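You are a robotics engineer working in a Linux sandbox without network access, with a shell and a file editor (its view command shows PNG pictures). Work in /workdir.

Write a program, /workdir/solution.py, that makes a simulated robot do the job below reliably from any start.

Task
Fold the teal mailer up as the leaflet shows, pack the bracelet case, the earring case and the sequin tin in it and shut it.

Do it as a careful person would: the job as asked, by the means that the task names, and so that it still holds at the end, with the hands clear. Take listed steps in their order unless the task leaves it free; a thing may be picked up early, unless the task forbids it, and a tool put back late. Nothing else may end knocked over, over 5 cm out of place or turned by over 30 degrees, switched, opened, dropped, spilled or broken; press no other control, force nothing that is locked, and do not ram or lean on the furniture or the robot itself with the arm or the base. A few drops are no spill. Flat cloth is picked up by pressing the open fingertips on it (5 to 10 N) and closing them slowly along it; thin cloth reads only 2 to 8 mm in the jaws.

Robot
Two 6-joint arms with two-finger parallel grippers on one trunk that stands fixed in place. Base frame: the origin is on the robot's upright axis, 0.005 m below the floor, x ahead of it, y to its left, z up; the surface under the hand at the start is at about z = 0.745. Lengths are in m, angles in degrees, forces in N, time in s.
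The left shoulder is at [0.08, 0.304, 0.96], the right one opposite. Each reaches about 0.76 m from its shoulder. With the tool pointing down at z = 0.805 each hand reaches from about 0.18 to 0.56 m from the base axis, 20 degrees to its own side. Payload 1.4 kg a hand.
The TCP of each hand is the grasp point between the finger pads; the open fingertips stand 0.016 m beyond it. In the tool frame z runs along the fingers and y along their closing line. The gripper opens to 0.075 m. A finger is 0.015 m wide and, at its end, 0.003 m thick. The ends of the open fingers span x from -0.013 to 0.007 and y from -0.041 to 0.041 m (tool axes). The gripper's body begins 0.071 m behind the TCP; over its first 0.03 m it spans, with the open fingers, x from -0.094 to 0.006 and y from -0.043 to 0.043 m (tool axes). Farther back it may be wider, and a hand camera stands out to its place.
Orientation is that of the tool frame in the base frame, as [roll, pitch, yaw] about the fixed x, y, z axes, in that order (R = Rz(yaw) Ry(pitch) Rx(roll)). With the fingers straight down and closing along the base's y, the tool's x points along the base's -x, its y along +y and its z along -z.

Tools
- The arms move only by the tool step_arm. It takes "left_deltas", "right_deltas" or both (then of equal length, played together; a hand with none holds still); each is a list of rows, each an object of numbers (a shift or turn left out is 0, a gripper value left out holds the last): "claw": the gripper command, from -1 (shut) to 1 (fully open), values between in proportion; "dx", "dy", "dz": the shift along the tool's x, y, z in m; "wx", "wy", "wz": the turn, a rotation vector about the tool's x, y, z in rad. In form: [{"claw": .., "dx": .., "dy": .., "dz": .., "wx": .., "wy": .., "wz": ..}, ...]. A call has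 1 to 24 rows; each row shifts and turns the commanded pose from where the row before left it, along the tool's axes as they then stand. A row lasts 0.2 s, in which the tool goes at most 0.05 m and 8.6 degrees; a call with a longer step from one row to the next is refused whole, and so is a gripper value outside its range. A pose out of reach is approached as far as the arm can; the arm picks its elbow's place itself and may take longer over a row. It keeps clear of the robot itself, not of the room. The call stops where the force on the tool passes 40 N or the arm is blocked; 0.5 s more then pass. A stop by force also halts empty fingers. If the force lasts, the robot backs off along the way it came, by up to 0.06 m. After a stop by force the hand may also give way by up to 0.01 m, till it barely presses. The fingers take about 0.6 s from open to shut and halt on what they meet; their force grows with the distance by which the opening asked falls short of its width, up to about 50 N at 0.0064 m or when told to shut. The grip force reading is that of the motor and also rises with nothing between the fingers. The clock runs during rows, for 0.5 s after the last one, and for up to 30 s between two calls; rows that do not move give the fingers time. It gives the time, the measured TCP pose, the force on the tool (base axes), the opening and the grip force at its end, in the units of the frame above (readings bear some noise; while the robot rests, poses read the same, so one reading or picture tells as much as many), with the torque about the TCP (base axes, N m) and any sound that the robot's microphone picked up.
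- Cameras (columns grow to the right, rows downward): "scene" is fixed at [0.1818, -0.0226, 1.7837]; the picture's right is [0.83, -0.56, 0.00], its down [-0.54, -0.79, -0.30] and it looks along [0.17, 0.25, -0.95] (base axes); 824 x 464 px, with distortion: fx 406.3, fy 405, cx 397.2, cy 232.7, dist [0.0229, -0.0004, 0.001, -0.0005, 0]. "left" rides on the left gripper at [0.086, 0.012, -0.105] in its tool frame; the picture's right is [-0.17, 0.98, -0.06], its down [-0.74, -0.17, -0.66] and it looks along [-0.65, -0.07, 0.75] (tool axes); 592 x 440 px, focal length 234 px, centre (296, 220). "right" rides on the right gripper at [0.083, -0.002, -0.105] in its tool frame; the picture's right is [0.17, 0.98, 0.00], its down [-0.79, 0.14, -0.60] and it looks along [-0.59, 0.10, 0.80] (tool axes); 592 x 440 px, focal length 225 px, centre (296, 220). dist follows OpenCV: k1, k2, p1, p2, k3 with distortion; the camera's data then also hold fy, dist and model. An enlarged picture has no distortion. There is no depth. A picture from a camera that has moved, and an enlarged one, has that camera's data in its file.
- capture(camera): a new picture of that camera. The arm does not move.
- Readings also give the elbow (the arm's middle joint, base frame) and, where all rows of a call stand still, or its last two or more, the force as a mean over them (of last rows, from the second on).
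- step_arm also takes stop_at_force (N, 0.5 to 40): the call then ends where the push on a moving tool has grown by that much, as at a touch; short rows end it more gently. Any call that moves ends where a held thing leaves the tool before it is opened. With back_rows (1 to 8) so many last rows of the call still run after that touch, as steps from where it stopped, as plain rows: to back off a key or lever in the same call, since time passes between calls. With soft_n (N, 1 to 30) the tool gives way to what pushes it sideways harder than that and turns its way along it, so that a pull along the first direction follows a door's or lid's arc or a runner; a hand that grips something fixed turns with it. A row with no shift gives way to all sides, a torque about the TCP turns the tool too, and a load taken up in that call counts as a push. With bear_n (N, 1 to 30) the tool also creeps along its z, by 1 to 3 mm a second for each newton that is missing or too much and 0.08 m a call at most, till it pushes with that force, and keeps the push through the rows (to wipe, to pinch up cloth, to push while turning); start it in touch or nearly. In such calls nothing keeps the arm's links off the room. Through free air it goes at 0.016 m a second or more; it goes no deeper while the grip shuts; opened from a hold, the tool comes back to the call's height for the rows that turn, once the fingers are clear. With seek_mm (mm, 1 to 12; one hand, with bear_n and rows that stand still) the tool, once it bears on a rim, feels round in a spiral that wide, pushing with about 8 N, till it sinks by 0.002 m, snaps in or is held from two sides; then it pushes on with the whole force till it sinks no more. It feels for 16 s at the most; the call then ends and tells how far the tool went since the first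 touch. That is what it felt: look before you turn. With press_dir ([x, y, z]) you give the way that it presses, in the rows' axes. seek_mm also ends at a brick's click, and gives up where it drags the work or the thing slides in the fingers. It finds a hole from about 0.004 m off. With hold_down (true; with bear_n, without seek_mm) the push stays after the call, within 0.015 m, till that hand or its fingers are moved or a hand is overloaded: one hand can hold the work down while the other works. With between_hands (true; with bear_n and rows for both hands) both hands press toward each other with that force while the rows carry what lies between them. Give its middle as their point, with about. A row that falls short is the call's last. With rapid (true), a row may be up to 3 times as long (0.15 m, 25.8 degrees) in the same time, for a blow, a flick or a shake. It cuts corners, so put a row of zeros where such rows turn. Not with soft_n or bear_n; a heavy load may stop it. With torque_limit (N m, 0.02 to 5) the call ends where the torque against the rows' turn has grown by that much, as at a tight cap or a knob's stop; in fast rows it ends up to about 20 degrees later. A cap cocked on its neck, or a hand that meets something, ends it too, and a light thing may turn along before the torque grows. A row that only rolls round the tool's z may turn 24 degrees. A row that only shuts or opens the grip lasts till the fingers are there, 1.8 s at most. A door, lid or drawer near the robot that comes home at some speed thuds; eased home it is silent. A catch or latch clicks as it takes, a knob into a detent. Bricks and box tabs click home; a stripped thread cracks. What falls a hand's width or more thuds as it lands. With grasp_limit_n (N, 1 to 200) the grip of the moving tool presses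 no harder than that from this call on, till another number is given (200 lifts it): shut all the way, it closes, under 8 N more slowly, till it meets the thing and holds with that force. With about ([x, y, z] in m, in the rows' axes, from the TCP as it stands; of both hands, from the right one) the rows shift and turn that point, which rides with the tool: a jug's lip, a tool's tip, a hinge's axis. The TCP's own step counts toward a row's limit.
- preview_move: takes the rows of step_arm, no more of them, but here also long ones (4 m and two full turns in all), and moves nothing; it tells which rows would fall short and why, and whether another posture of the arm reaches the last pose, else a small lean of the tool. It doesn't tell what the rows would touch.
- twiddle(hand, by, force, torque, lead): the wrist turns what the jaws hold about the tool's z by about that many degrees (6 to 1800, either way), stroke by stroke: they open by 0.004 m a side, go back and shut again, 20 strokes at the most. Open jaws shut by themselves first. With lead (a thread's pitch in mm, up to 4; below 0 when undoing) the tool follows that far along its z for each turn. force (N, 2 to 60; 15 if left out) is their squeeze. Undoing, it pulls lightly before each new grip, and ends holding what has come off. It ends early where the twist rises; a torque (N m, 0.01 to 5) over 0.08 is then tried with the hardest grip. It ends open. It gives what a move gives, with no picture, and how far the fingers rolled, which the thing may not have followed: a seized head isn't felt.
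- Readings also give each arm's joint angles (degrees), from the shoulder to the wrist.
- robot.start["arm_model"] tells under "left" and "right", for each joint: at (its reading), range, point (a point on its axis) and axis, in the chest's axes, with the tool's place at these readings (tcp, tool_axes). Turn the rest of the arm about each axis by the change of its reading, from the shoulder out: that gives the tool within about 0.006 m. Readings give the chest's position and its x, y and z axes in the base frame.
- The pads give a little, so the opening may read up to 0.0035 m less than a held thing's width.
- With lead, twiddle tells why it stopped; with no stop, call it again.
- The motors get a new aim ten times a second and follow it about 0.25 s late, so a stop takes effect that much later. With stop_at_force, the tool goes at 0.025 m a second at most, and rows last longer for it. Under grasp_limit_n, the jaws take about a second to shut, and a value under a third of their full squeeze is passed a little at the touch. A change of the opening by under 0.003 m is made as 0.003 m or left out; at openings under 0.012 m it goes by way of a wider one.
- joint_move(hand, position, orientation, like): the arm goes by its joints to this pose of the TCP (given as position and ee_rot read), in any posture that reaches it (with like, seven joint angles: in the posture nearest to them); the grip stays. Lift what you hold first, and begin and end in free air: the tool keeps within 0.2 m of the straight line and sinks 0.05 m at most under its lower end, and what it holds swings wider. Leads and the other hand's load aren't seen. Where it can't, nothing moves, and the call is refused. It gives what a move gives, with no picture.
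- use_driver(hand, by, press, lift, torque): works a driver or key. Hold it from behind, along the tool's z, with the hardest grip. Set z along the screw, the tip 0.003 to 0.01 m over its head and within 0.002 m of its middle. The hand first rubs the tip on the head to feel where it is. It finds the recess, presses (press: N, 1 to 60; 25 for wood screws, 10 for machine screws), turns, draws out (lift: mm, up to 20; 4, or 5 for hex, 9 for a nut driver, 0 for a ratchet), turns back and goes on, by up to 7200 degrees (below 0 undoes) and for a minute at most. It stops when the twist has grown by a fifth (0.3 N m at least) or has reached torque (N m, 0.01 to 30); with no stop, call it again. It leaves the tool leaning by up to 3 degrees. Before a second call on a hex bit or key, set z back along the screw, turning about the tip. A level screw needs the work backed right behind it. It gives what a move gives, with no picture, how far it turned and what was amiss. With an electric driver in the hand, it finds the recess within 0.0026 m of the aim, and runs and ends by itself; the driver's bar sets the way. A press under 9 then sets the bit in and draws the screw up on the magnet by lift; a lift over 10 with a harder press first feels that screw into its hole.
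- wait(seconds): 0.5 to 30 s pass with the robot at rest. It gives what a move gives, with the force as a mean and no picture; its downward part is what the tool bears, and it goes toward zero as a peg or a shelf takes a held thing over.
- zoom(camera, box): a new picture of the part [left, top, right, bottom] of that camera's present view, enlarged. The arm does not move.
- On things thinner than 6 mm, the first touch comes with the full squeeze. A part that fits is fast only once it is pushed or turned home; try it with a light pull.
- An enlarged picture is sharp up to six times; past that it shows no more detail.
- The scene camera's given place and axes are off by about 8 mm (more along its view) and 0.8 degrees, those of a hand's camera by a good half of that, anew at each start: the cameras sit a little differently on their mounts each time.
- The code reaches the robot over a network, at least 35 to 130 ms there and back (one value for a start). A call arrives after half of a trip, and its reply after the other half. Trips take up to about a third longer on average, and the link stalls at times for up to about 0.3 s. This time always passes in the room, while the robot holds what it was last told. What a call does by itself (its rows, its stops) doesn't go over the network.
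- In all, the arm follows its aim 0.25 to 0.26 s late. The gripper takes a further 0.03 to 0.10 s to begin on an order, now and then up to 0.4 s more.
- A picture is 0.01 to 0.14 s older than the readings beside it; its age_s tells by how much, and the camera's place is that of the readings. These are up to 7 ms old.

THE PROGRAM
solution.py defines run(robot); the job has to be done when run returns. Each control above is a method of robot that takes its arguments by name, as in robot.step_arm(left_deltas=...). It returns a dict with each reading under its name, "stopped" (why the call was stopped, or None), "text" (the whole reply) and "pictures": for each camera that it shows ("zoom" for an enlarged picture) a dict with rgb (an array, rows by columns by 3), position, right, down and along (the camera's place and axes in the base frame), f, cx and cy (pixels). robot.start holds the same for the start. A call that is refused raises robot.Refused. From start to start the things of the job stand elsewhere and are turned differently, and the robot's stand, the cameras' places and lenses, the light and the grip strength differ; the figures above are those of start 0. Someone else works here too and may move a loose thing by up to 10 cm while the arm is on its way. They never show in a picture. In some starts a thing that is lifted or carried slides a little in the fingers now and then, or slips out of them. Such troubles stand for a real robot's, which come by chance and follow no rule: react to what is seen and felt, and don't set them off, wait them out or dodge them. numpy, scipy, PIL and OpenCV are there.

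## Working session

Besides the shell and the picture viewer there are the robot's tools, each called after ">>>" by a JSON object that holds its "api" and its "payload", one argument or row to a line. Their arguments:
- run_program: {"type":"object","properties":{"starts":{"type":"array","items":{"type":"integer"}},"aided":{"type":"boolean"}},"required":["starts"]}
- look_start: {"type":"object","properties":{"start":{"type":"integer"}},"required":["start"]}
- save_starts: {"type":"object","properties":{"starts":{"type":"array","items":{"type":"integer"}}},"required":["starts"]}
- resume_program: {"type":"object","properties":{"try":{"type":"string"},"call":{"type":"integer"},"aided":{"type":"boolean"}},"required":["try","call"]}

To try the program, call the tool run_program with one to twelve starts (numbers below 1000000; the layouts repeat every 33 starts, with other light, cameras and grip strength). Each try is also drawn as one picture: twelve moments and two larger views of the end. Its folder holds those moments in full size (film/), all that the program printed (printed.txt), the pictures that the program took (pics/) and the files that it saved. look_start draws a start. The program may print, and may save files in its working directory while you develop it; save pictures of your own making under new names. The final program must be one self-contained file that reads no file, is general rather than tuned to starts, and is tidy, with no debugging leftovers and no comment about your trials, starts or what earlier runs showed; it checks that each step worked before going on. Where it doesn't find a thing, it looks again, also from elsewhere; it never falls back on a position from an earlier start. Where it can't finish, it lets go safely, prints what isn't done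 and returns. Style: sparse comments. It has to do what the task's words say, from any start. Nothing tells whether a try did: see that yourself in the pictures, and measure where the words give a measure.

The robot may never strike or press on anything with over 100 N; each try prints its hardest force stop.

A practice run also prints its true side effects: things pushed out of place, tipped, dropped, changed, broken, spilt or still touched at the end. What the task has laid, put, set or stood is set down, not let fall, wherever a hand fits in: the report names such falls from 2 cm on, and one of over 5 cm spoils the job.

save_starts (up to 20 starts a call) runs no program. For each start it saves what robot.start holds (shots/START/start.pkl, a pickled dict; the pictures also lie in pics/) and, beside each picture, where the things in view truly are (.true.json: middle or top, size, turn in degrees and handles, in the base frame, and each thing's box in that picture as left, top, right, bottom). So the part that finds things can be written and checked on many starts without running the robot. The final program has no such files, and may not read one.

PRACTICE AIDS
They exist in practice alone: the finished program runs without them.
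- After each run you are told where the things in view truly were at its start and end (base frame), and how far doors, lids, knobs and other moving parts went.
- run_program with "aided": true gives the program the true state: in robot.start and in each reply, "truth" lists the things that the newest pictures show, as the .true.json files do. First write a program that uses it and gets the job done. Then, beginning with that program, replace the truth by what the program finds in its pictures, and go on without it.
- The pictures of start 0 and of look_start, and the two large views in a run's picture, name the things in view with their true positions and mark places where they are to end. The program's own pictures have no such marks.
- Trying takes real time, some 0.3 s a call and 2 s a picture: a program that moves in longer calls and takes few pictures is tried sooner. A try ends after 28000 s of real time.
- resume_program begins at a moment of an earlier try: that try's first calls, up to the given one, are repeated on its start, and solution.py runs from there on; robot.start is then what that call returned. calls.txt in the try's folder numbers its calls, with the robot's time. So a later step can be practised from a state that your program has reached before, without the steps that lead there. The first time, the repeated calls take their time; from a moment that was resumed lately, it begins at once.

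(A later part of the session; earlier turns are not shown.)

View /workdir/runs/143_start361/film.png

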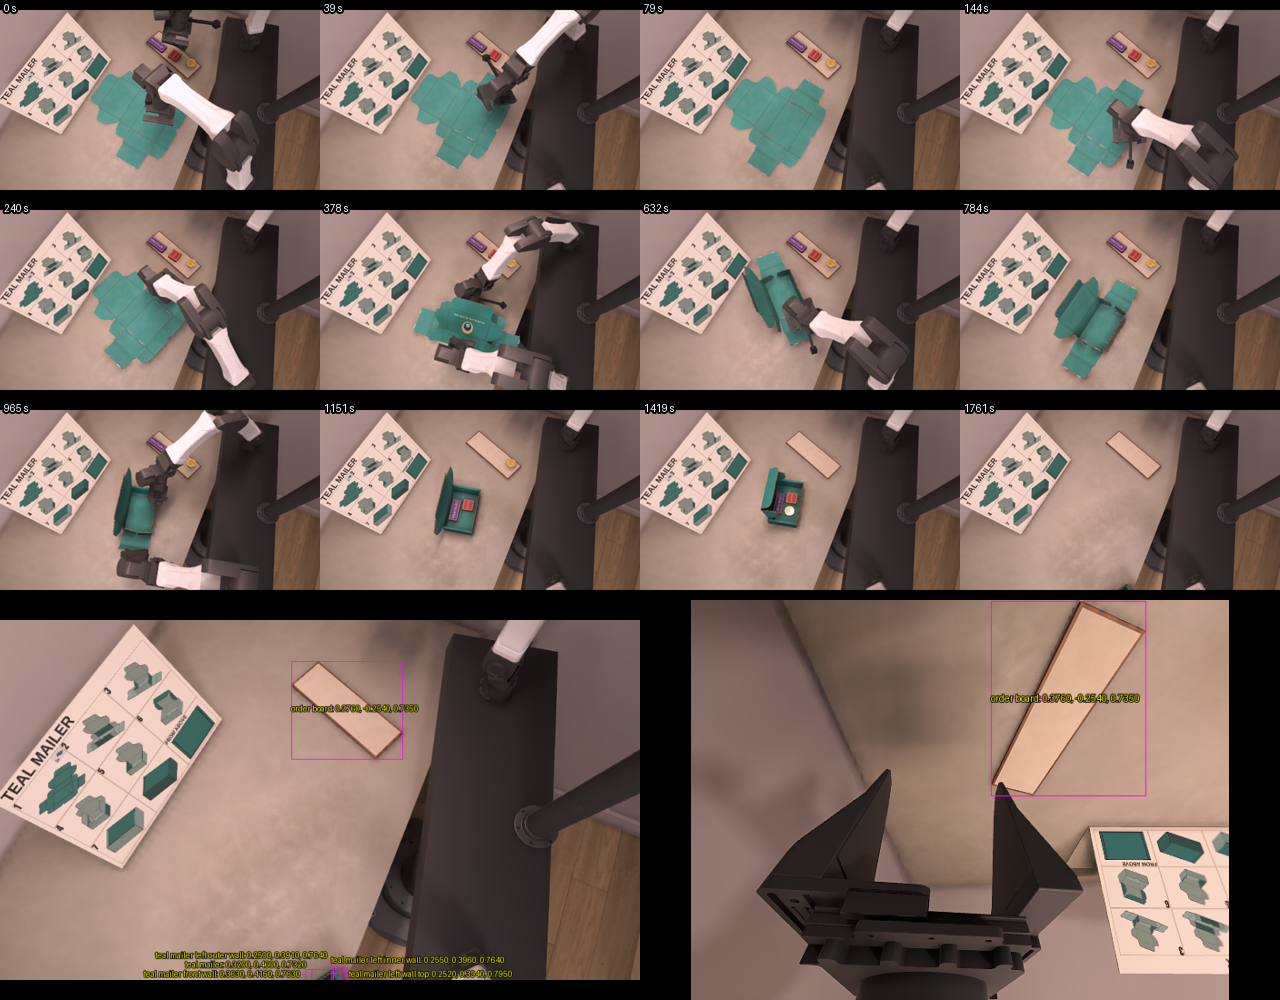

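View /workdir/runs/143_start367/film.png

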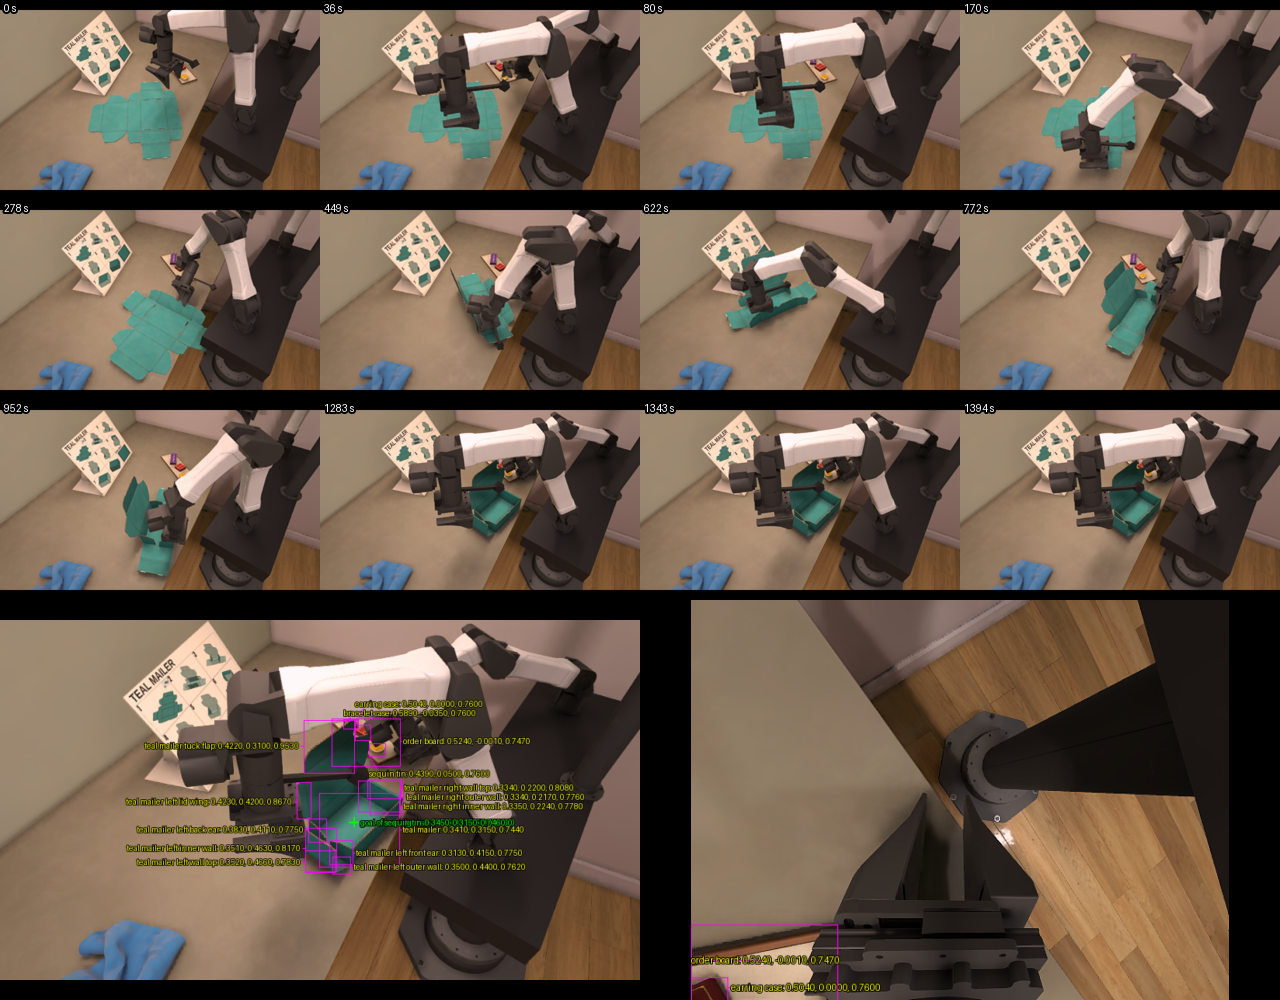

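```bash
cd /workdir && sed -n 420,943p src/e_job.py
```

```text
        flat = self.angle("outer") < 25
        first = backed(self.on_ear(self.angle("back")) if flat else self.astride(45, 95, 7)[0], 60)
        self.approach((arm, first, 24), (holder, self.over_front(*way), 32))
        self.take_front(holder, *way)
        self.play(self.path(holder).stay(3, force=-16 * Z))
        if flat:
            self.square_back(arm, self.on_ear)
            self.play(self.path(arm).unload().jaws(20).back(50), grasp_limit_n=200)
            self.raise_side(arm)
            self.crease_top(arm)
        elif self.bend < 50:
            self.travel(arm, placed(self.axes, self.on_top(self.angle("outer"), self.bend - 5, 100)), 28)
            self.crease_top(arm)

    def brace_back(self, arm, holder):
        """Hold the mailer by the far back ear, so that the back wall stays upright."""
        def on_far_ear(tilt, wall):
            point = self.spot("back_ear", 138, 98, back=wall, back_ear=self.angles[holder.name + " back ear"])
            return frame(attitude(270, 0, -tilt), point * [-1, 1, 1])

        def plan(tilt, hold):
            self.stance = attitude(270, 0, -tilt)
            return {arm: self.lock_keys(), holder: [hold(90), backed(hold(80), 60)]}

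        tilt, hold = self.station(plan, [(abs(tilt - 20) / 12, arm.name, tilt, partial(on_far_ear, far_tilt))
                                         for tilt, far_tilt in product(SIDE_TILTS, (20, 32, 42))])
        self.stance = attitude(270, 0, -tilt)
        self.approach((arm, backed(self.astride(45, 95, 7)[0], 60), 24),
                      (holder, backed(hold(self.angle("back")), 60), 24))
        self.square_back(holder, hold)
        self.play(self.path(holder).stay(3, force=-11 * Z))

    @property
    def bend(self):
        return self.angle("top") + self.angle("inner")

    def on_ear(self, wall):
        return frame(self.stance, self.spot("back_ear", 138, 98, back=wall))

    def square_back(self, arm, pose):
        """Pull the back wall upright by an ear, since its ears have to fit under the side walls' tops."""
        self.steer(self.path(arm).line(pose(self.angle("back")), 10))
        self.clamp(self.path(arm), 20)
        self.steer(self.path(arm).line(pose(93), rows=6, force=(0, -2, -6)).stay(2))
        self.expect(5, back=86)

    def on_top(self, outer, top, reach=0):
        return frame(turn(Y, 90 - outer - top) @ self.stance, self.spot("top", 159 + reach, -14, outer=outer, top=top))

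    def raise_side(self, arm):
        begin = self.angle("outer")
        reach, least = np.interp(self.bend, [12, 28], [54, 42]), np.clip(begin + self.bend, 50, 104)
        slack = (62 - reach) * sin(max(50 - self.bend, 0))
        around = self.on_inner(begin, self.bend, least, reach, slack / 2 - 2)
        held = self.on_inner(begin + 8, least - begin - 8, least, reach)
        self.travel(arm, placed(self.axes, backed(around, 50)), 24)
        self.steer(self.path(arm).line(backed(around, 28), 12), within=1.5, tries=3)
        self.steer(self.path(arm).line(around, 7))
        self.clamp(self.path(arm).stay(gap=slack + 2).line(held, rows=5, gap=0), 20)
        for outer in np.linspace(begin + 18, 97, 8):
            slope = max(np.interp(outer, [8, 40, 97], [50, 75, 104]), least)
            self.follow(arm, [self.on_inner(outer, slope - outer, slope, reach)])
        path = self.path(arm)
        for outer in (85, 70, 55, 45):
            path.line(self.on_inner(outer, 15, outer + 15, reach), relax=True)
        self.play(path.stay(2, gap=28), grasp_limit_n=200)
        self.expect(10, outer=43, inner=15)
        self.look(arm)

    def crease_top(self, arm):
        """Clamp the inner wall together with the narrow top, so that only the top's outer crease can bend."""
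        begin = self.angle("outer"), self.bend - 5
        self.steer(self.path(arm).line(self.on_top(*begin, 13), 8), within=2)
        self.steer(self.path(arm).line(self.on_top(*begin), 4), within=1, tries=3)
        self.clamp(self.path(arm), 200)
        self.follow(arm, [self.on_top(*angles) for angles in np.linspace(begin, (10, 106), 7)[1:]])
        path = self.path(arm)
        for angles in np.linspace((10, 106), (50, 55), 5)[1:]:
            path.line(self.on_top(*angles), rows=2, relax=True)
        self.play(path.stay(2, gap=24).line(self.on_top(50, 55, 90)).shift(40))
        self.expect(10, outer=45, top=55, inner=10)

    def on_side(self, lean, height):
        return frame(turn(Y, -lean) @ self.stance, (95.5, -18, height))

    def lock_keys(self):
        return [self.astride(45, 95, 7)[0], self.astride(90, 150, -6)[0], self.on_side(14, 47)]

    def lock_side(self, arm, holder):
        pose, gap = self.astride(self.angle("outer") - 6, 95, 7)
        self.travel(arm, placed(self.axes, backed(pose, 75)), gap + 6)
        self.look(arm)
        begin = self.angle("outer")
        pose, gap = self.astride(begin - 6, 95, 7)
        self.steer(self.path(arm).line(backed(pose, 55)).line(backed(pose, 25), 12))
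        self.play(self.path(arm).line(pose, 7))
        for outer in np.linspace(begin + 8, 90, 4):
            pose, gap = self.astride(outer, 90, np.interp(outer, [begin, 90], [9, 18]))
            self.follow(arm, [pose], gap=gap)
        path = self.path(arm)
        for bend in (105, 120, 135, 150, 160, 170, 180):
            pose, gap = self.astride(90, bend, np.interp(bend, [90, 150, 180], [18, -6, 0]))
            path.line(pose, rows=2, gap=gap - 2, force=-3 * sin(bend) * Z)
        self.play(path.stay(3, gap=0), grasp_limit_n=35)
        self.expect(12, outer=90, top=76, inner=103)
        if not self.clicked:
            self.play(self.path(arm).stay(2, gap=15, relax=True).line(self.on_side(0, 50), rows=4).stay(2))
            self.play(self.path(arm).jaws(0))
        self.rock_side(arm, (6, 12))
        path = self.path(holder).unload().stay(3, gap=max(holder.gap, 35))
        self.play(path.shift(x=-60, z=105 - path.pose[2, 3]))
        self.park(holder)
        self.rock_side(arm, (18, 24, 30, 36))
        # Jaws that squeeze without leaning would lever the tabs out again, so they open first.
        self.play(self.path(arm).stay(2, force=-5 * Z).stay(gap=13).stay(gap=18).stay(gap=26).stay(3, gap=48))
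        path = self.path(arm).unload(2)
        self.play(path.shift(z=95 - path.pose[2, 3], step=14), grasp_limit_n=200)
        self.doubt[:3] = 12, 12, 5
        self.expect(1, **LOCKED)

    def rock_side(self, arm, leans):
        """Lean inward with the doubled wall in the jaws, which draws the tabs down into their slots."""
        for lean in leans:
            if not self.clicked:
                self.play(self.path(arm).line(self.on_side(lean, 47), rows=4, force=-12 * Z).stay(2))

    def seat_side(self, side):
        """Press on a locked wall's top, so that its tabs go all the way home."""
        def pose(camera, tilt, height):
            return frame(turn(X, tilt) @ attitude(camera), (90.5 + 2 * cos(camera), -8, height))

        def plan(arm, *stance):
            return {arm: [pose(*stance, 64), pose(*stance, 120)]}

        arm, *stance = self.station(plan, [(0, side, *way) for way in product(self.arms.values(), (0, 180), (10, 20))])
        self.approach((arm, pose(*stance, 110), NARROW))
        self.steer(self.path(arm).line(pose(*stance, 78), 10))
        self.press_on(arm, pose(*stance, 64), 19)
        missed = apart(arm.tip(), arm.tip(arm.goal))[0] > 12
        self.lift_off(arm, 45)
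        self.fix(**LOCKED | dict(top=87, inner=92.5))
        self.look(arm)
        if not missed:
            self.seated.add(side)

    def locked(self, side):
        return side in self.latched and self.angles[side + " outer"] > 80

    def seek(self, name):
        """Look for a thing from above, and then with the hands' cameras from several places."""
        self.stand_clear()
        whole = self.scene_view()
        self.note_board([whole])
        near = self.things.get(name, self.board)[:3, 3]
        if self.note_thing(name, [self.scene_view(near + 170 * COMPASS)]) or self.note_thing(name, [whole]):
            return
        for x, y in sorted(product((330, 470), range(-300, 401, 175)), key=lambda place: length(place - near[:2])):
            arm = self.left if y > 0 else self.right
            point = np.array([x, y, self.box[2, 3] + 200])
            self.park(self.other(arm))
            with suppress(Trouble):
                self.travel(arm, frame(turn(Z, arm.bearing(point)) @ attitude(180, -15), point))
                if self.note_thing(name, [self.hand_view(arm)]):
                    return
        raise Trouble(f"the {name} is not in sight")

    def place_in_mailer(self, name):
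        return carry(invert(self.axes), self.things[name][:3, 3])[:2]

    def lies_inside(self, name):
        return np.all(np.abs(self.place_in_mailer(name)) < [90, 60])

    def grasp(self, arm, name):
        """The best way to grip a thing where it lies: its cost, the pose in the thing's axes, and the lean."""
        _, width, period, _ = THINGS[name]
        span = SLOTS[name][-1]
        yaws, leans = (values.ravel() for values in np.meshgrid(range(0, 360, period), range(-40, 41, 4)))
        grips = frame(turn(Z, yaws) @ turn(Y, leans) @ attitude(0), np.outer(2.5 + 7 * np.abs(sin(leans)), Z))
        poses = self.things[name] @ grips
        near = [carry(pose, rim(other)) for other, pose in self.things.items() if other != name]
        tall = self.room.fixed[self.room.fixed[:, 2] > self.box[2, 3] + 15]
        obstacles = cKDTree(np.vstack([*near, tall, carry(self.box, skin(self.angles))]))
        room = clearance(obstacles, arm.balls(arm.inverse(poses), width + SPARE), RADII).min(-1)
        cost = (lack(arm.ease(poses), 3) + lack(arm.ease(moved(poses, z=70)), 3) / 20 + lack(room, 8) / 2
                + (leans - np.clip(leans, *span)) ** 2 / 20 + np.abs(leans - 15) / 50)
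        # Each new attempt favours another side.
        best = np.argmin(cost + bool(self.failed) * cos(heading(poses[:, :2, 0].T) - 140 * len(self.failed)))
        return cost[best], grips[best], leans[best]

    def slot(self, name, lean):
        """The hand's pose when a thing, gripped at that lean, touches the mailer's floor."""
        long, width, *_ = THINGS[name]
        u, v, camera, tilt, span = SLOTS[name]
        slant = abs(lean - np.clip(lean, *span))
        height = 4.5 + width / 2 * sin(tilt) + min(long / 2 * sin(slant), 8)
        return frame(turn(X, tilt) @ turn(Z, camera) @ attitude(0, np.clip(lean, *span)), (u, v, height))

    def pack(self, name):
        """Put a thing in its place. The hand that packs the first thing packs them all."""
        def plan(arm):
            slot = self.slot(name, self.grasp(arm, name)[2])
            return {arm: [slot, moved(slot, z=60)]}

        def cost(arm):
            return sum(self.grasp(arm, thing)[0] for thing in self.things) if not self.packed else 0

        self.seek(name)
        if not self.lies_inside(name):
            arms = [self.packer] if self.packer and self.packed else self.arms.values()
            least = min(map(cost, arms))
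            self.packer, = self.station(plan, [(cost(arm) - least, arm.name, arm) for arm in arms])
            self.bring(self.packer, name)
            self.look(self.packer)
            self.stand_clear(self.packer)
        area = np.vstack([pose[:3, 3] + 170 * COMPASS for pose in (self.box, self.things[name])])
        if self.note_thing(name, [self.scene_view(area)], 2 * HALF_CARD):
            if not self.lies_inside(name):
                raise Trouble(f"the {name} is not in the mailer")
            if self.place_in_mailer(name)[1] - THINGS[name][1] / 2 < TUCK_LINE and len(self.failed) < 4:
                self.move_back(self.packer, name)
        self.packed.add(name)
        del self.things[name]
        self.room.set_out(self.board, self.things)

    def move_back(self, arm, name):
        """Take a thing out of the way of the tuck flap."""
        slot = self.slot(name, 15)
        here = moved(slot, *self.place_in_mailer(name) - slot[:2, 3])
        self.approach((arm, moved(here, z=85), THINGS[name][1] + 10))
        self.steer(self.path(arm).line(moved(here, z=25), 10), within=1.5)
        self.play(self.path(arm).line(here, 4).jaws(0).stay(2), grasp_limit_n=12)
        self.check_grip(arm, name)
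        self.lay(arm, name, *placed(self.axes, np.array([here, slot])))

    def bring(self, arm, name):
        pose, lean = self.pick_up(arm, name)
        off_grip = frame(origin=carry(invert(pose), arm.tip()[:3, 3]) * [1, 0, 1])
        slot, pose = self.slot(name, lean) @ off_grip, pose @ off_grip
        try:
            self.play(Path(arm).line(moved(pose, z=70), 12))
            self.travel(arm, placed(self.axes, moved(slot, y=-6, z=85)), bulk=25)
            self.confirm(arm)
            self.check_grip(arm, name)
            self.set_down(arm, name, placed(self.axes, moved(slot, y=-6)), placed(self.axes, slot))
        except Trouble:
            if arm.gap == 0:
                self.check_grip(arm, name)
                self.play(Path(arm).shift(z=max(0, pose[2, 3] + 85 - arm.tip()[2, 3])))
                self.travel(arm, moved(pose, z=70), bulk=25)
                self.set_down(arm, name, pose, pose)
            raise

    def pick_up(self, arm, name):
        """Grip a thing, feeling with the fingertips whether it lies on the board or on the table."""
        self.park(self.other(arm))
        self.travel(arm, moved(self.things[name] @ self.grasp(arm, name)[1], z=70), THINGS[name][1] + SPARE)
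        if not self.note_thing(name, [self.hand_view(arm)]):
            raise Trouble(f"the {name} is not in sight")
        _, grip, lean = self.grasp(arm, name)
        pose = self.things[name] @ grip
        self.travel(arm, moved(pose, z=60))
        self.steer(Path(arm).line(moved(pose, z=25), 12), within=1.5, tries=3)
        view = self.hand_view(arm)

        def over_thing(support):
            if not self.note_thing(name, [view], support) or length((self.things[name] - pose)[:2, 3]) > 15:
                raise Trouble(f"the {name} has moved")
            return frame(pose[:3, :3], carry(self.things[name], grip[:3, 3]))

        pose = over_thing(BOARD)
        self.play(Path(arm).line(moved(pose, z=20)).line(moved(pose, z=-BOARD - 3), 4).stay(3, force=-3 * Z))
        above = (arm.tip() - pose)[2, 3]
        if above > 7:
            raise Trouble(f"the fingers do not get round the {name}")
        pose = over_thing(np.clip(BOARD + above + 2.5, -2, BOARD + 4))
        self.steer(Path(arm).line(pose, rows=3, force=0 * Z), within=2)
        self.play(Path(arm).jaws(0).stay(2), grasp_limit_n=12)
        self.check_grip(arm, name)
        return pose, lean

    def check_grip(self, arm, name):
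        if abs(self.opening(arm) - THINGS[name][1]) > 6:
            raise Trouble(f"the {name} is not in the jaws")

    def set_down(self, arm, name, landing, end):
        self.steer(Path(arm).line(moved(landing, z=70)), within=1.5)
        self.steer(Path(arm).line(moved(landing, z=20), 10), within=1.5)
        self.lay(arm, name, landing, end)

    def lay(self, arm, name, landing, end):
        """Come in just above the ground, so as to push aside what is in the way rather than land on it."""
        self.play(Path(arm).line(moved(landing, z=6), 4).line(moved(end, z=5), 3).line(end, 3).stay(2))
        self.play(Path(arm).jaws(THINGS[name][1] + 8))
        self.play(Path(arm).back(14, step=5).shift(z=75, step=12), grasp_limit_n=200)

    def on_wing(self, angle):
        """The pose in which the jaws hold a wing by its faces; they close askew on a flat one."""
        tilt = self.angle("back") + self.angle("lid") - 90
        stance = turn(X, tilt) @ turn(Z, -max(angle, 24)) @ attitude(0, 50)
        return frame(stance, self.spot("wing", 123, 196, wing=angle))

    def astride_wing(self, angle, outside=0):
        """The pose and opening with one finger on a wing and one behind the lid."""
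        outside += np.interp(angle, [0, 90, 160], [9, 5.5, 2.7])
        lid = self.angle("lid") + np.interp(angle, [40, 65, 100], [0, 5, 2])
        gap = 40 * sin(angle) - outside * cos(angle) + HALF_CARD + np.interp(angle, [30, 80, 105, 135], [0, 12, 12, 0])
        gap = max(gap, NARROW)
        stance = turn(X, lid + np.interp(angle, [20, 70], [16, 3])) @ attitude(180, 42)
        return straddle(self.spot("wing", 127.3, 179.5, outside, wing=angle, lid=lid), stance, gap, Y), gap

    def fold_wing(self, side):
        """Turn a wing forward and pinch it onto the lid, while the other hand holds the front wall."""
        arm = self.arms[side]
        holder = self.other(arm)

        def plan(way):
            grips = [backed(self.on_wing(0), 50), self.on_wing(0), self.on_wing(80)]
            return {arm: grips + [self.beside_wing(40), *(self.astride_wing(angle)[0] for angle in (40, 110, 178))],
                    holder: self.front_keys(*way)}

        way, = self.station(plan, [(0, side, way) for way in FRONT_HOLDS])
        flat = self.angle("wing") < 30
        first = backed(self.on_wing(self.angle("wing")), 50) if flat else self.beside_wing(self.angle("wing"))
        self.approach((arm, first, 40), (holder, self.over_front(*way), 32))
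        self.take_front(holder, *way)
        self.play(self.path(holder).stay(3, force=-16 * Z))
        if flat:
            self.turn_wing(arm)
        self.pinch_wing(arm)
        self.leave_front(holder, *way)
        self.look(arm, unsure=["wing"])

    def turn_wing(self, arm):
        self.steer(self.path(arm).line(self.on_wing(self.angle("wing")), 10))
        self.clamp(self.path(arm).stay(gap=16).line(self.on_wing(24), rows=4, gap=0), 20)
        self.follow(arm, map(self.on_wing, (42, 60, 78)))
        path = self.path(arm).line(self.on_wing(60), rows=4, relax=True).line(self.on_wing(40), rows=4)
        self.play(path.jaws(24).back(50), grasp_limit_n=200)
        self.expect(10, wing=38)

    def beside_wing(self, angle):
        return moved(self.astride_wing(angle, 14)[0], x=30)

    def pinch_wing(self, arm):
        gap = self.astride_wing(self.angle("wing"), 14)[1]
        self.travel(arm, placed(self.axes, self.beside_wing(self.angle("wing"))), gap)
        self.look(arm)
        begin = self.angle("wing")
        pose, gap = self.astride_wing(begin, 14)
        self.steer(self.path(arm).line(pose, 12, gap=gap))
        for angles in np.split(np.linspace(begin, 178, 13)[1:], 6):
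            path = self.path(arm)
            for angle in angles:
                pose, gap = self.astride_wing(angle)
                path.line(pose, gap=gap, force=-1.5 * (sin(angle) * X + max(0, cos(angle)) * Y))
            self.steer(path, tries=1, grasp_limit_n=30)
        path = self.path(arm).jaws(0).stay(2)
        for angle in np.linspace(178, 70, 12)[1:]:
            pose, gap = self.astride_wing(angle)
            path.line(pose, rows=2, gap=max(path.gap, gap + np.interp(angle, [95, 125], [14, 0])), relax=True)
        self.play(path.shift(50))
        self.play(self.path(arm).shift(0, -60, 20), grasp_limit_n=200)
        self.expect(10, wing=92)

    def fold_tuck(self):
        """Tip the tuck flap forward in the throat of the open jaws. It stays springy, which holds the lid shut."""
        def throat(angle, above=0, ahead=0):
            begin, laid_back = min(self.angle("tuck"), 50), min(self.angle("lid") + 11, 0)
            lid = np.interp(angle, [begin, 70], [self.angle("lid"), laid_back - 10])
            lean = laid_back + np.interp(angle, [begin, 60], [8, 21])
            point = self.spot("tuck", 45, 300, tuck=angle, lid=lid) - (2 + ahead) * Y
            return backed(straddle(point, turn(X, lean) @ attitude(0), OPEN, Y), above - 87)

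        def plan(arm):
            over = throat(20, 38, 25)
            return {arm: [moved(over, x=150), over, throat(115), throat(50, 97)]}

        arm, = self.station(plan, [(0, side, arm) for side, arm in self.arms.items()])
        self.approach((arm, moved(throat(self.angle("tuck"), 38, 25), x=150), OPEN))
        begin = self.angle("tuck")
        self.steer(self.path(arm).line(throat(begin, 38, 25)).line(throat(begin, 10, 3), 10))
        path = self.path(arm)
        for angle in np.linspace(begin + 20, 118, 7):
            path.line(throat(angle), rows=4, force=turn(X, min(self.angle("lid") + 11, 0)) @ [0, 0.5, -4])
        for angle in np.linspace(118, 50, 8)[1:]:
            path.line(throat(angle), rows=2, relax=True)
        self.play(path.line(throat(50, 97)))
        self.expect(12, tuck=52)
        self.look(arm, unsure=["tuck"])

    def astride_tuck(self, lid, tuck=TUCKED, outside=0, behind=0):
        """The pose and opening with one finger on the tuck flap and one behind the lid."""
        point = self.spot("tuck", 20, 289, 1.5 + outside, tuck=tuck, lid=lid)
        hinge = self.spot("lid", 20, 243.9, HALF_CARD, lid=lid) - point
        lean = turn(X, np.interp(lid + tuck, [85, 112, 125, 145, 168, 188], [18, 8, 8, 18, 18, 38]))
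        _, jaws, up = lean.T
        normal = turn(X, self.angle("back") + lid) @ Z
        gap = behind + max(hinge @ jaws, hinge @ normal / (jaws @ normal) if hinge @ up > 0 else 0)
        return straddle(point, lean @ attitude(0), min(gap, OPEN), Y), min(gap, OPEN)

    def on_lid(self, lid, lean, gap):
        """The pose with the rear fingertip on the lid."""
        return straddle(self.spot("lid", 20, 200, HALF_CARD, lid=lid), turn(X, lean) @ attitude(0), gap, -Y)

    def shut(self):
        """Swing the lid down with the tuck flap pinched in, let the flap out behind the front wall, and press."""
        inside = self.angle("lid") > 60 and self.angle("tuck") > 80

        def entry():
            if inside:
                return moved(self.on_lid(self.angle("lid"), 0, 68), z=40), 68
            return self.astride_tuck(self.angle("lid"), self.angle("tuck"), 18, 14)

        def plan(arm):
            swing = [self.astride_tuck(lid)[0] for lid in (0, 40, 70)]
            return {arm: [entry()[0], *swing, self.on_lid(90, 0, 68), BEHIND_LID]}

        arm, = self.station(plan, [(0, side, arm) for side, arm in self.arms.items()])
        self.approach((arm, *entry()))
        pose, gap = entry()
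        self.steer(self.path(arm).line(pose, gap=gap), within=1.5)
        if not inside:
            self.tuck_in(arm)
        self.play(self.path(arm).line(self.on_lid(90, 0, 68), rows=8).stay(4, force=-9 * Z).stay(2))
        self.play(self.path(arm).unload().back(12, rows=8).shift(z=80))
        self.expect(10, lid=89, tuck=88)
        self.travel(arm, placed(self.axes, BEHIND_LID), NARROW)
        self.look(arm, unsure=["lid", "tuck"])
        self.closed = self.angle("lid") >= 87

    def tuck_in(self, arm):
        def go(lid, tuck=TUCKED, behind=0, tries=1):
            pose, gap = self.astride_tuck(lid, tuck, 0, behind)
            miss = self.steer(self.path(arm).line(pose, rows=3, gap=gap, force=-3 * Z), 2.5, tries, gain=0.5)
            if miss > 16 and lid < 32:
                raise Trouble("a finger is caught on the lid's crease")
            return gap

        begin = self.angle("lid"), self.angle("tuck")
        pinched = np.clip(50, begin[0], begin[0] + 10)
        for angles in np.linspace(begin, (pinched, TUCKED), 5)[1:-1]:
            go(*angles, behind=14)
        go(pinched, behind=12, tries=3)
        for lid in np.linspace(pinched, 70, 8):
            gap = go(lid)
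        path = self.path(arm)
        for lid, lean, gap in ((70, 30, gap), (70, 22, gap), (71, 14, gap + 4), (73, 7, gap + 10), (76, 0, 68)):
            path.line(self.on_lid(lid, lean, gap), rows=3, gap=gap)
        self.play(path)

    def steps(self):
        """Each step's name, its work, the test that it is done, and the hinges that it turns."""
        def folding(name, hinge, angle, work, *arguments):
            return name, partial(work, *arguments), lambda: self.angles[hinge] >= angle, [hinge]

        yield "find the mailer", self.survey, lambda: self.surveyed, []
        yield "free the blank", self.free_blank, lambda: self.room_to_board() >= 8 and self.board_shift() < 20, []
        yield ("start the front wall", partial(self.lift_flap, "right", "front", (-35, 35), 52),
               lambda: self.towable, ["front"])
        for side in SIGN:
            yield folding(f"start the {side} wall", side + " inner", 14, self.lift_flap, side, "inner", (0,), 52)
        yield folding("start the tuck flap", "tuck", 14, self.lift_flap, "right", "tuck", (-25, 25), 38, SIDEWAYS)
        yield folding("raise the back wall", "back", 80, self.raise_back)
        yield folding("raise the front wall", "front", 80, self.raise_front)
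        for side, end in product(("right", "left"), ("back", "front")):
            yield folding(f"turn the {side} {end} ear in", f"{side} {end} ear", 70, self.fold_ear, side, end)
        for side in ("right", "left"):
            yield f"lock the {side} wall", partial(self.fold_side, side), partial(self.locked, side), [side + " outer"]
        for side in ("right", "left"):
            yield (f"press the {side} wall home", partial(self.seat_side, side),
                   lambda side=side: side in self.seated, [])
        for name in THINGS:
            yield f"pack the {name}", partial(self.pack, name), lambda name=name: name in self.packed, []
        for side in ("right", "left"):
            yield folding(f"fold the {side} wing", side + " wing", 84, self.fold_wing, side)
        yield folding("fold the tuck flap", "tuck", 42, self.fold_tuck)
        yield "shut the lid", self.shut, lambda: self.closed, ["lid", "tuck"]

    def let_go(self):
        """Open the jaws a little, draw the hands back and park them."""
        for arm in self.arms.values():
            with suppress(Trouble):
                gap = np.clip(self.opening(arm) + 12, arm.gap, OPEN)
                self.play(Path(arm).unload().jaws(gap), grasp_limit_n=200)
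                if length((arm.tip() - self.rest(arm))[:3, 3]) > 50:
                    self.play(Path(arm).back(25, step=8).shift(z=50))
        for arm in self.arms.values():
            with suppress(Trouble):
                self.park(arm)

    def recover(self, hinges):
        self.let_go()
        if self.surveyed:
            self.doubt = np.maximum(self.doubt, 2.5 * self.drift)
            with suppress(Trouble):
                self.look(unsure=hinges, around=130)
            with suppress(Trouble):
                if hinges:
                    self.inspect([*dict.fromkeys(hinges + ["front"] * (not self.latched))])
            if self.things:
                self.note_board([self.scene_view()])

    def attempt(self, name, work, done, hinges):
        self.failed = []
        while len(self.failed) < 8 and not done():
            try:
                work()
            except (Trouble, ValueError) as trouble:
                print(f"While trying to {name}: {trouble}.")
                self.recover(hinges)
            self.failed.append(self.chosen)
        return done()


def run(robot):
    job = Job(robot)
    steps = list(job.steps())
    try:
        while steps and job.attempt(*steps[0]):
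            steps.pop(0)
    finally:
        job.let_go()
        left = ", ".join(name for name, *_ in steps)
        print(f"Not done: {left}." if steps else "The mailer is packed and shut.")
```

```bash
cd /workdir && cat src/a_arm.py
```

```text
"""Fold a roll-end mailer, pack three things in it and shut it. Lengths are in mm, angles in degrees."""
from contextlib import suppress
from functools import partial
from itertools import product

import cv2
import numpy as np
from scipy.ndimage import grey_erosion
from scipy.optimize import least_squares
from scipy.spatial import cKDTree
from scipy.spatial.distance import cdist
from scipy.spatial.transform import Rotation

METRE = 1000.0
X, Y, Z = np.eye(3)
SIGN = {"left": -1, "right": 1}


class Trouble(Exception):
    """A step did not work."""


class Slipped(Trouble):
    """What the jaws held has left them."""


# ---------------------------------------------------------------- geometry

def sin(degrees):
    return np.sin(np.radians(degrees))


def cos(degrees):
    return np.cos(np.radians(degrees))


def length(vectors):
    return np.linalg.norm(vectors, axis=-1)


def unit(vectors):
    vectors = np.asarray(vectors, float)
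    return vectors / np.maximum(length(vectors)[..., None], 1e-12)


def heading(vector):
    return np.degrees(np.arctan2(vector[1], vector[0]))


def wrap(degrees):
    return (degrees + 180) % 360 - 180


def spin(vector):
    return cv2.Rodrigues(np.asarray(vector, float))[0]


def turn(axis, degrees):
    """Rotation matrices about one axis, for one angle or an array of them."""
    x, y, z = axis
    cross = np.array([[0, -z, y], [z, 0, -x], [-y, x, 0]])
    degrees = np.asarray(degrees, float)[..., None, None]
    return np.eye(3) + sin(degrees) * cross + (1 - cos(degrees)) * (cross @ cross)


def rotvec(matrix):
    return Rotation.from_matrix(matrix).as_rotvec()


def frame(rotation=np.eye(3), origin=(0, 0, 0)):
    pose = np.zeros(np.broadcast_shapes(np.shape(rotation)[:-2], np.shape(origin)[:-1]) + (4, 4))
    pose[..., :3, :3], pose[..., :3, 3], pose[..., 3, 3] = rotation, origin, 1
    return pose


def invert(pose):
    return frame(pose[:3, :3].T, -pose[:3, :3].T @ pose[:3, 3])


def carry(pose, points):
    points = np.asarray(points, float)
    if points.ndim == 1:
        return pose[..., :3, :3] @ points + pose[..., :3, 3]
    return points @ np.swapaxes(pose[..., :3, :3], -1, -2) + pose[..., None, :3, 3]


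def about(point, rotation):
    return frame(rotation, point - rotation @ point)


def moved(pose, x=0.0, y=0.0, z=0.0):
    return frame(origin=(x, y, z)) @ pose


def level(x, y, yaw, z=0.0):
    return frame(turn(Z, yaw), np.stack(np.broadcast_arrays(x, y, z), -1))


def place_of(pose):
    return np.r_[pose[:2, 3], heading(pose[:, 0])]


def nudge(change):
    """A small change of pose, given as a shift and a turn."""
    return frame(spin(np.radians(change[3:])), change[:3])


def backed(pose, distance):
    return pose @ frame(origin=-distance * Z)


def blend(a, b, share):
    step = rotvec(a[:3, :3].T @ b[:3, :3]) * share
    return frame(a[:3, :3] @ spin(step), a[:3, 3] + (b[:3, 3] - a[:3, 3]) * share)


def apart(a, b):
    """Distance and angle between two poses."""
    angle = length(rotvec(a[:3, :3].T @ b[:3, :3]))
    return np.array([length(a[:3, 3] - b[:3, 3]), np.degrees(angle)])


def attitude(camera_side, lean_x=0.0, lean_y=0.0):
    """Fingers down, camera toward that heading, wrist leaning toward x and y."""
    return spin(np.radians([-lean_y, lean_x, 0.0])) @ turn(Z, camera_side) @ turn(X, 180)


def straddle(point, rotation, gap, toward):
    """The pose with one fingertip at the point and the other one on the given side of it."""
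    jaws = rotation[:, 1]
    return frame(rotation, point + jaws * np.sign(jaws @ toward) * gap / 2)


def placed(axes, poses):
    """Poses of a hand, given in axes that may be mirrored."""
    return axes @ poses @ np.diag([1, np.sign(np.linalg.det(axes).sum()), 1, 1])


def camera_pose(picture):
    axes = np.c_[picture["right"], picture["down"], picture["along"]]
    return frame(spin(rotvec(axes)), METRE * np.array(picture["position"]))


# --------------------------------------------------------------------- arm

JOINTS = [0, 1, 3, 4, 5, 6]
TIP = frame(origin=(-1, 0, 16))
OPEN, NARROW = 75.0, 3.0
WRIST, WRIST_LINK = np.array([-43.0, 0, -182]), 74.0
PLAY = np.array([0.28, 0.7, 0.65, 0.5, 0.48, 0.4])
STIFFNESS = np.radians([80, 80, 85, 14, 11, 11]) * METRE
LEAD = np.array([6, 6, 6, 14, 14, 8])
# Balls as x, y, z and radius: those that the robot keeps off its body, then the hand's real shape.
GUARD = np.array([[-4, 36, -20, 40], [-4, -36, -20, 40], [-7, 48, -72, 44], [-7, -48, -72, 44],
                  [-80, 49, -79, 43], [-80, -49, -79, 43], [-52, 0, -135, 61], [-44, 0, -217, 55],
                  [89, 5, -137, 38]])
FINGER = np.array([[0, 2, -4, 5], [-3, 3, -15, 8], [-8, 5, -28, 12], [-4, 9, -45, 12], [-28, 8, -45, 12],
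                   [-6, 14, -68, 17], [-35, 14, -65, 16], [-58, 14, -66, 16], [-82, 14, -73, 16]])
PALM = np.array([[-15, 28, -92, 21], [-15, -28, -92, 21], [-75, 28, -92, 21], [-75, -28, -92, 21],
                 [-44, 0, -122, 38], [-44, 0, -178, 55], [98, 5, -131, 27], [25, 0, -135, 14], [55, 0, -135, 14]])
RADII = np.r_[FINGER[:, 3], FINGER[:, 3], PALM[:, 3], 42, 55, [42] * 4, [45] * 3]


class Arm:
    """Kinematics of one arm, as read from its motors and as it truly stands."""

    def __init__(self, name, start):
        model = start["arm_model"][name]
        chest = np.array(start["chest position"])
        self.name, self.sign = name, SIGN[name]
        self.home = np.array(model["at"])[JOINTS]
        self.limits = np.array(model["range"], float)[JOINTS] + [3, -3]
        self.limits[2, 0] = 22
        self.points = METRE * (np.array(model["point"])[JOINTS] + chest)
        self.axes = unit(np.array(model["axis"])[JOINTS])
        self.tool = frame(spin(rotvec(np.array(model["tool_axes"]).T)), METRE * (model["tcp"] + chest))
        self.home_shape = self.shape(self.tool @ TIP)
        self.sense = np.sign(self.shape(self.chain(self.home + 0.5)[0] @ TIP) - self.home_shape)
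        self.offset = np.zeros(6)
        self.sag = np.array([0, -1.43, 0, -1.15, 0, 0]) / METRE
        read = Rotation.from_euler("xyz", start[name + "_ee_rot"], degrees=True).as_matrix()
        read = frame(read, METRE * np.array(start[name + "_position"]))
        self.eye = invert(read @ TIP) @ camera_pose(start["pictures"][name])
        self.q, self.goal = self.home.copy(), self.home.copy()
        self.slack, self.load = np.zeros(6), np.zeros(9)
        self.command, self.gap, self.berth = self.tool.copy(), OPEN, 0

    def chain(self, q):
        """The TCP's pose and each joint's point and axis."""
        pose, points, axes = frame(origin=np.zeros(q.shape[:-1] + (3,))), [], []
        for i, (point, axis) in enumerate(zip(self.points, self.axes)):
            points.append(carry(pose, point))
            axes.append(pose[..., :3, :3] @ axis)
            pose = pose @ about(point, turn(axis, q[..., i] - self.home[i]))
        return pose @ self.tool, np.stack(points, -2), np.stack(axes, -2)

    def tip(self, q=None):
        """The true pose of the point between the fingertips."""
        q = self.q if q is None else q
        _, points, axes = self.chain(q)
        lever = points[..., 5:, :] - points
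        droop = self.sag * (axes[..., 0] * lever[..., 1] - axes[..., 1] * lever[..., 0])
        return self.chain(q + self.offset + droop)[0] @ TIP

    def balls(self, q, gap):
        """The middles of the balls that stand for the whole arm."""
        pose, points, axes = self.chain(q + self.offset)
        finger = FINGER[:, :3] + gap / 2 * Y
        hand = carry(pose @ TIP, np.vstack([finger, finger * [1, -1, 1], PALM[:, :3]]))
        shoulder, elbow, wrist = (points[..., i:i + 1, :] for i in (1, 2, 3))
        outward = axes[..., 4:5, :] * np.sign(self.axes[4] @ (self.points[4] - self.points[0]))
        motor = carry(pose @ TIP, [WRIST]) + 55 * outward
        share = np.arange(5)[:, None] / 4
        return np.concatenate([hand, motor, wrist + share * (elbow - wrist),
                               elbow + share[1:4] * (shoulder - elbow)], -2)

    def bearing(self, point):
        return heading(point - self.points[0])

    def shape(self, poses):
        """The six angles of the links for these fingertip poses. The elbow's is negative beyond full stretch."""
        upper, fore = length(np.diff(self.points[1:4], axis=0))
        reach = carry(poses, WRIST) - self.points[0]
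        base = np.arctan2(reach[..., 1], reach[..., 0])
        out = np.stack([np.cos(base), np.sin(base), 0 * base], -1)
        aside = np.cross(Z, out)
        x, y, z = np.moveaxis(poses[..., :3, :3], -1, 0)
        pitch = np.arctan2((z * out).sum(-1), -z[..., 2])
        shoulder = self.points[1] - self.points[0]
        ahead = (reach * out).sum(-1) - length(shoulder[:2]) - WRIST_LINK * np.sin(pitch)
        above = reach[..., 2] - shoulder[2] + WRIST_LINK * np.cos(pitch)
        stretch = (ahead ** 2 + above ** 2 - upper ** 2 - fore ** 2) / (2 * upper * fore)
        elbow, beyond = np.arccos(np.clip(stretch, -1, 1)), np.arccosh(np.maximum(stretch, 1))
        rise = np.arctan2(above, ahead) + np.arctan2(fore * np.sin(elbow), upper + fore * np.cos(elbow))
        x, y, z = ((axis * aside).sum(-1) for axis in (x, y, z))
        angles = [base, rise, elbow - beyond, rise - elbow - pitch, np.arcsin(z.clip(-1, 1)), np.arctan2(x, y)]
        return np.degrees(np.stack(angles, -1))

    def inverse(self, poses):
        return self.home + self.sense * (self.shape(poses) - self.home_shape) - self.offset

    def eased(self, pose):
        """The pose, leant about the fingertips as far as it takes to bring it within reach."""
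        aside = unit(np.cross(Z, pose[:3, 3] - self.points[0]))
        leans = np.arange(-20, 21)
        poses = frame(turn(aside, leans) @ pose[:3, :3], pose[:3, 3])
        return poses[np.argmax(np.minimum(self.ease(poses), 0) - np.abs(leans) / 4)]

    def solve(self, pose):
        """Joint readings at which the fingertips truly have this pose, or nearly so at a joint's end."""
        if self.ease(pose) < 0:
            pose = self.eased(pose)
            if self.ease(pose) < -8:
                raise Trouble(f"the {self.name} hand cannot reach {pose[:3, 3].round().tolist()}")
        q = wanted = self.inverse(pose)
        for _ in range(2):
            q = q + wanted - self.inverse(self.tip(q))
        return np.clip(q, *self.limits.T)

    def leeway(self, poses, margin=0):
        """How far the hand stays from the robot's body, with an added margin to the beam in front of it."""
        x, y, z = np.moveaxis(carry(poses, GUARD[:, :3]), -1, 0)
        beam = length(np.maximum(np.stack([x - 140 - margin, np.abs(z - 823) - 25, np.abs(y) - 420], -1), 0))
        mount = np.hypot(np.maximum(np.hypot(x - 60, np.abs(y) - 300) - 40, 0), np.maximum(z - 970, 0))
        return (np.minimum(np.minimum(beam, mount), np.hypot(x, y)) - GUARD[:, 3]).min(-1) - self.berth

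    def ease(self, poses, margin=0):
        """How far poses stay from the joints' ends (degrees), from full stretch and from the robot's body (mm)."""
        q = self.inverse(poses)
        low, high = q - self.limits[:, 0], self.limits[:, 1] - q
        elbow = low[..., 2] + 8
        low[..., 2] = elbow ** 2 / np.where(elbow > 0, 80, -160) - 0.8
        return np.minimum(np.minimum(low, high).min(-1), self.leeway(poses, margin) - 8)

    def take_up(self, motion):
        """Note against which side of its friction each joint has to be driven."""
        self.slack = np.clip(self.slack + motion / 0.12, -1, 1)

    def order(self, q, load):
        """The pose to command so that the soft joints settle at q.

        The load is the force to exert, followed by a learnt lead for each joint.
        """
        self.take_up(q - self.goal)
        self.goal, self.load = q, load
        now, points, axes = self.chain(q)
        torque = np.cross(axes, (now @ TIP)[:3, 3] - points) @ load[:3]
        margin = np.array([2.5, 2.5, 6, 2.5, 2.5, 2.5])
        aims = q + np.outer(np.linspace(1, 0, 9), PLAY * self.slack + torque / STIFFNESS + load[3:])
        poses = self.chain(np.clip(aims, self.limits[:, 0] - margin, self.limits[:, 1] + margin))[0]
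        return poses[np.argmax(np.minimum(self.leeway(poses @ TIP), 0))]

    def row(self, pose, gap):
        step = invert(self.command) @ pose
        self.command, self.gap = pose, gap
        values = np.r_[step[:3, 3] / METRE, rotvec(step[:3, :3]), np.clip(2 * gap / OPEN - 1, -1, 1)]
        return dict(zip(("dx", "dy", "dz", "wx", "wy", "wz", "claw"), values.round(8).tolist()))


class Path:
    """Planned rows of one arm, each as joint readings, load and opening. Its aims are given in some axes."""

    def __init__(self, arm, axes=np.eye(4)):
        self.arm, self.axes, self.rows = arm, axes, []
        self.q, self.load, self.gap = arm.goal, arm.load, arm.gap

    @property
    def pose(self):
        return placed(invert(self.axes), self.arm.tip(self.q))

    def add(self, postures, force=None, gap=None, relax=False):
        load = np.zeros(9) if relax else self.load.copy()
        if force is not None:
            load[:3] = self.axes[:3, :3] @ force
        gap = self.gap if gap is None else gap
        for i, q in enumerate(postures, 1):
            self.rows.append((q, self.load + (load - self.load) * i / len(postures), gap))
        self.q, self.load, self.gap = postures[-1], load, gap
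        return self

    def line(self, pose, step=20, rows=1, **options):
        begin = self.pose
        count = max(rows, int(np.ceil(max(apart(begin, pose) / [step, 7.5]))))
        poses = [placed(self.axes, blend(begin, pose, i / count)) for i in range(1, count + 1)]
        return self.add([self.arm.solve(pose) for pose in poses], **options)

    def shift(self, x=0.0, y=0.0, z=0.0, **options):
        return self.line(moved(self.pose, x, y, z), **options)

    def back(self, distance, **options):
        return self.line(backed(self.pose, distance), **options)

    def stay(self, rows=1, **options):
        return self.add([self.q] * rows, **options)

    def jaws(self, gap):
        """Stand still till the jaws have this opening or meet something."""
        return self.stay().stay(2, gap=gap)

    def unload(self, rows=3):
        """Stop pushing, where the hand has really got to."""
        return self.add(list(np.linspace(self.q, self.arm.q, rows + 1)[1:]), relax=True)

    def swing(self, end, gap=None):
        """Go by the joints, through free air."""
        marks = self.arm.tip(np.linspace(self.q, end, 7))
        spans = np.array([apart(a, b) for a, b in zip(marks, marks[1:])]) / [32, 6.8]
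        count = max(1, int(np.ceil(6 * spans.max())))
        return self.add(list(np.linspace(self.q, end, count + 1)[1:]), gap=gap, relax=True)


class Body:
    """Both arms, and the calls that move them."""

    def __init__(self, robot):
        self.robot = robot
        self.arms = {name: Arm(name, robot.start) for name in SIGN}
        self.left, self.right = self.arms["left"], self.arms["right"]
        self.reply = robot.start
        self.clicked = False
        self.settle(self.left)
        self.settle(self.right)

    def other(self, arm):
        return self.left if arm is self.right else self.right

    def opening(self, arm):
        return METRE * self.reply[arm.name + "_finger_gap"]

    def note(self, reply):
        self.reply = reply
        self.clicked |= "click" in reply["text"]
        for name, arm in self.arms.items():
            arm.q = np.array(reply[name + "_joint angles"])[JOINTS]

    def settle(self, arm):
        """Make the commanded pose known again: it becomes the present one."""
        pose = arm.chain(arm.q)[0]
        angles = Rotation.from_matrix(pose[:3, :3]).as_euler("xyz", degrees=True)
        with suppress(self.robot.Refused):
            self.note(self.robot.joint_move(hand=arm.name, position=(pose[:3, 3] / METRE).tolist(),
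                                            orientation=angles.tolist()))
        arm.command, arm.goal = pose, arm.q.copy()
        arm.slack, arm.load = np.zeros(6), np.zeros(9)

    def play(self, path, **options):
        arm, rows = path.arm, []
        for q, load, gap in path.rows:
            begin, end = arm.command, arm.order(q, load)
            parts = int(max(apart(begin, end) / [49, 8.5])) + 1
            rows += [arm.row(blend(begin, end, k / parts), gap) for k in range(1, parts + 1)]
        for first in range(0, len(rows), 24):
            try:
                self.note(self.robot.step_arm(**{arm.name + "_deltas": rows[first:first + 24]}, **options))
                fault = self.reply["stopped"] or "out of reach" in self.reply["text"] and "an arm fell short"
            except self.robot.Refused as refusal:
                fault = str(refusal)
            if fault:
                if "robot's body" in self.reply["text"]:
                    arm.berth = min(arm.berth + 6, 12)
                self.settle(self.left)
                self.settle(self.right)
                raise (Slipped if "left the tool" in fault else Trouble)(fault)

    def steer(self, path, within=3.0, tries=2, gain=0.8, **options):
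        """Play the path, then lead each joint by what it lags behind. Gives the distance still missing."""
        arm = path.arm
        for _ in range(tries):
            self.play(path, **options)
            arm.load = np.r_[arm.load[:3], np.clip(arm.load[3:] + gain * (arm.goal - arm.q), -LEAD, LEAD)]
            arm.take_up(arm.goal - arm.q)
            miss = apart(arm.tip(), arm.tip(arm.goal))[0]
            if miss < within:
                break
            path = Path(arm).stay()
        return miss
```

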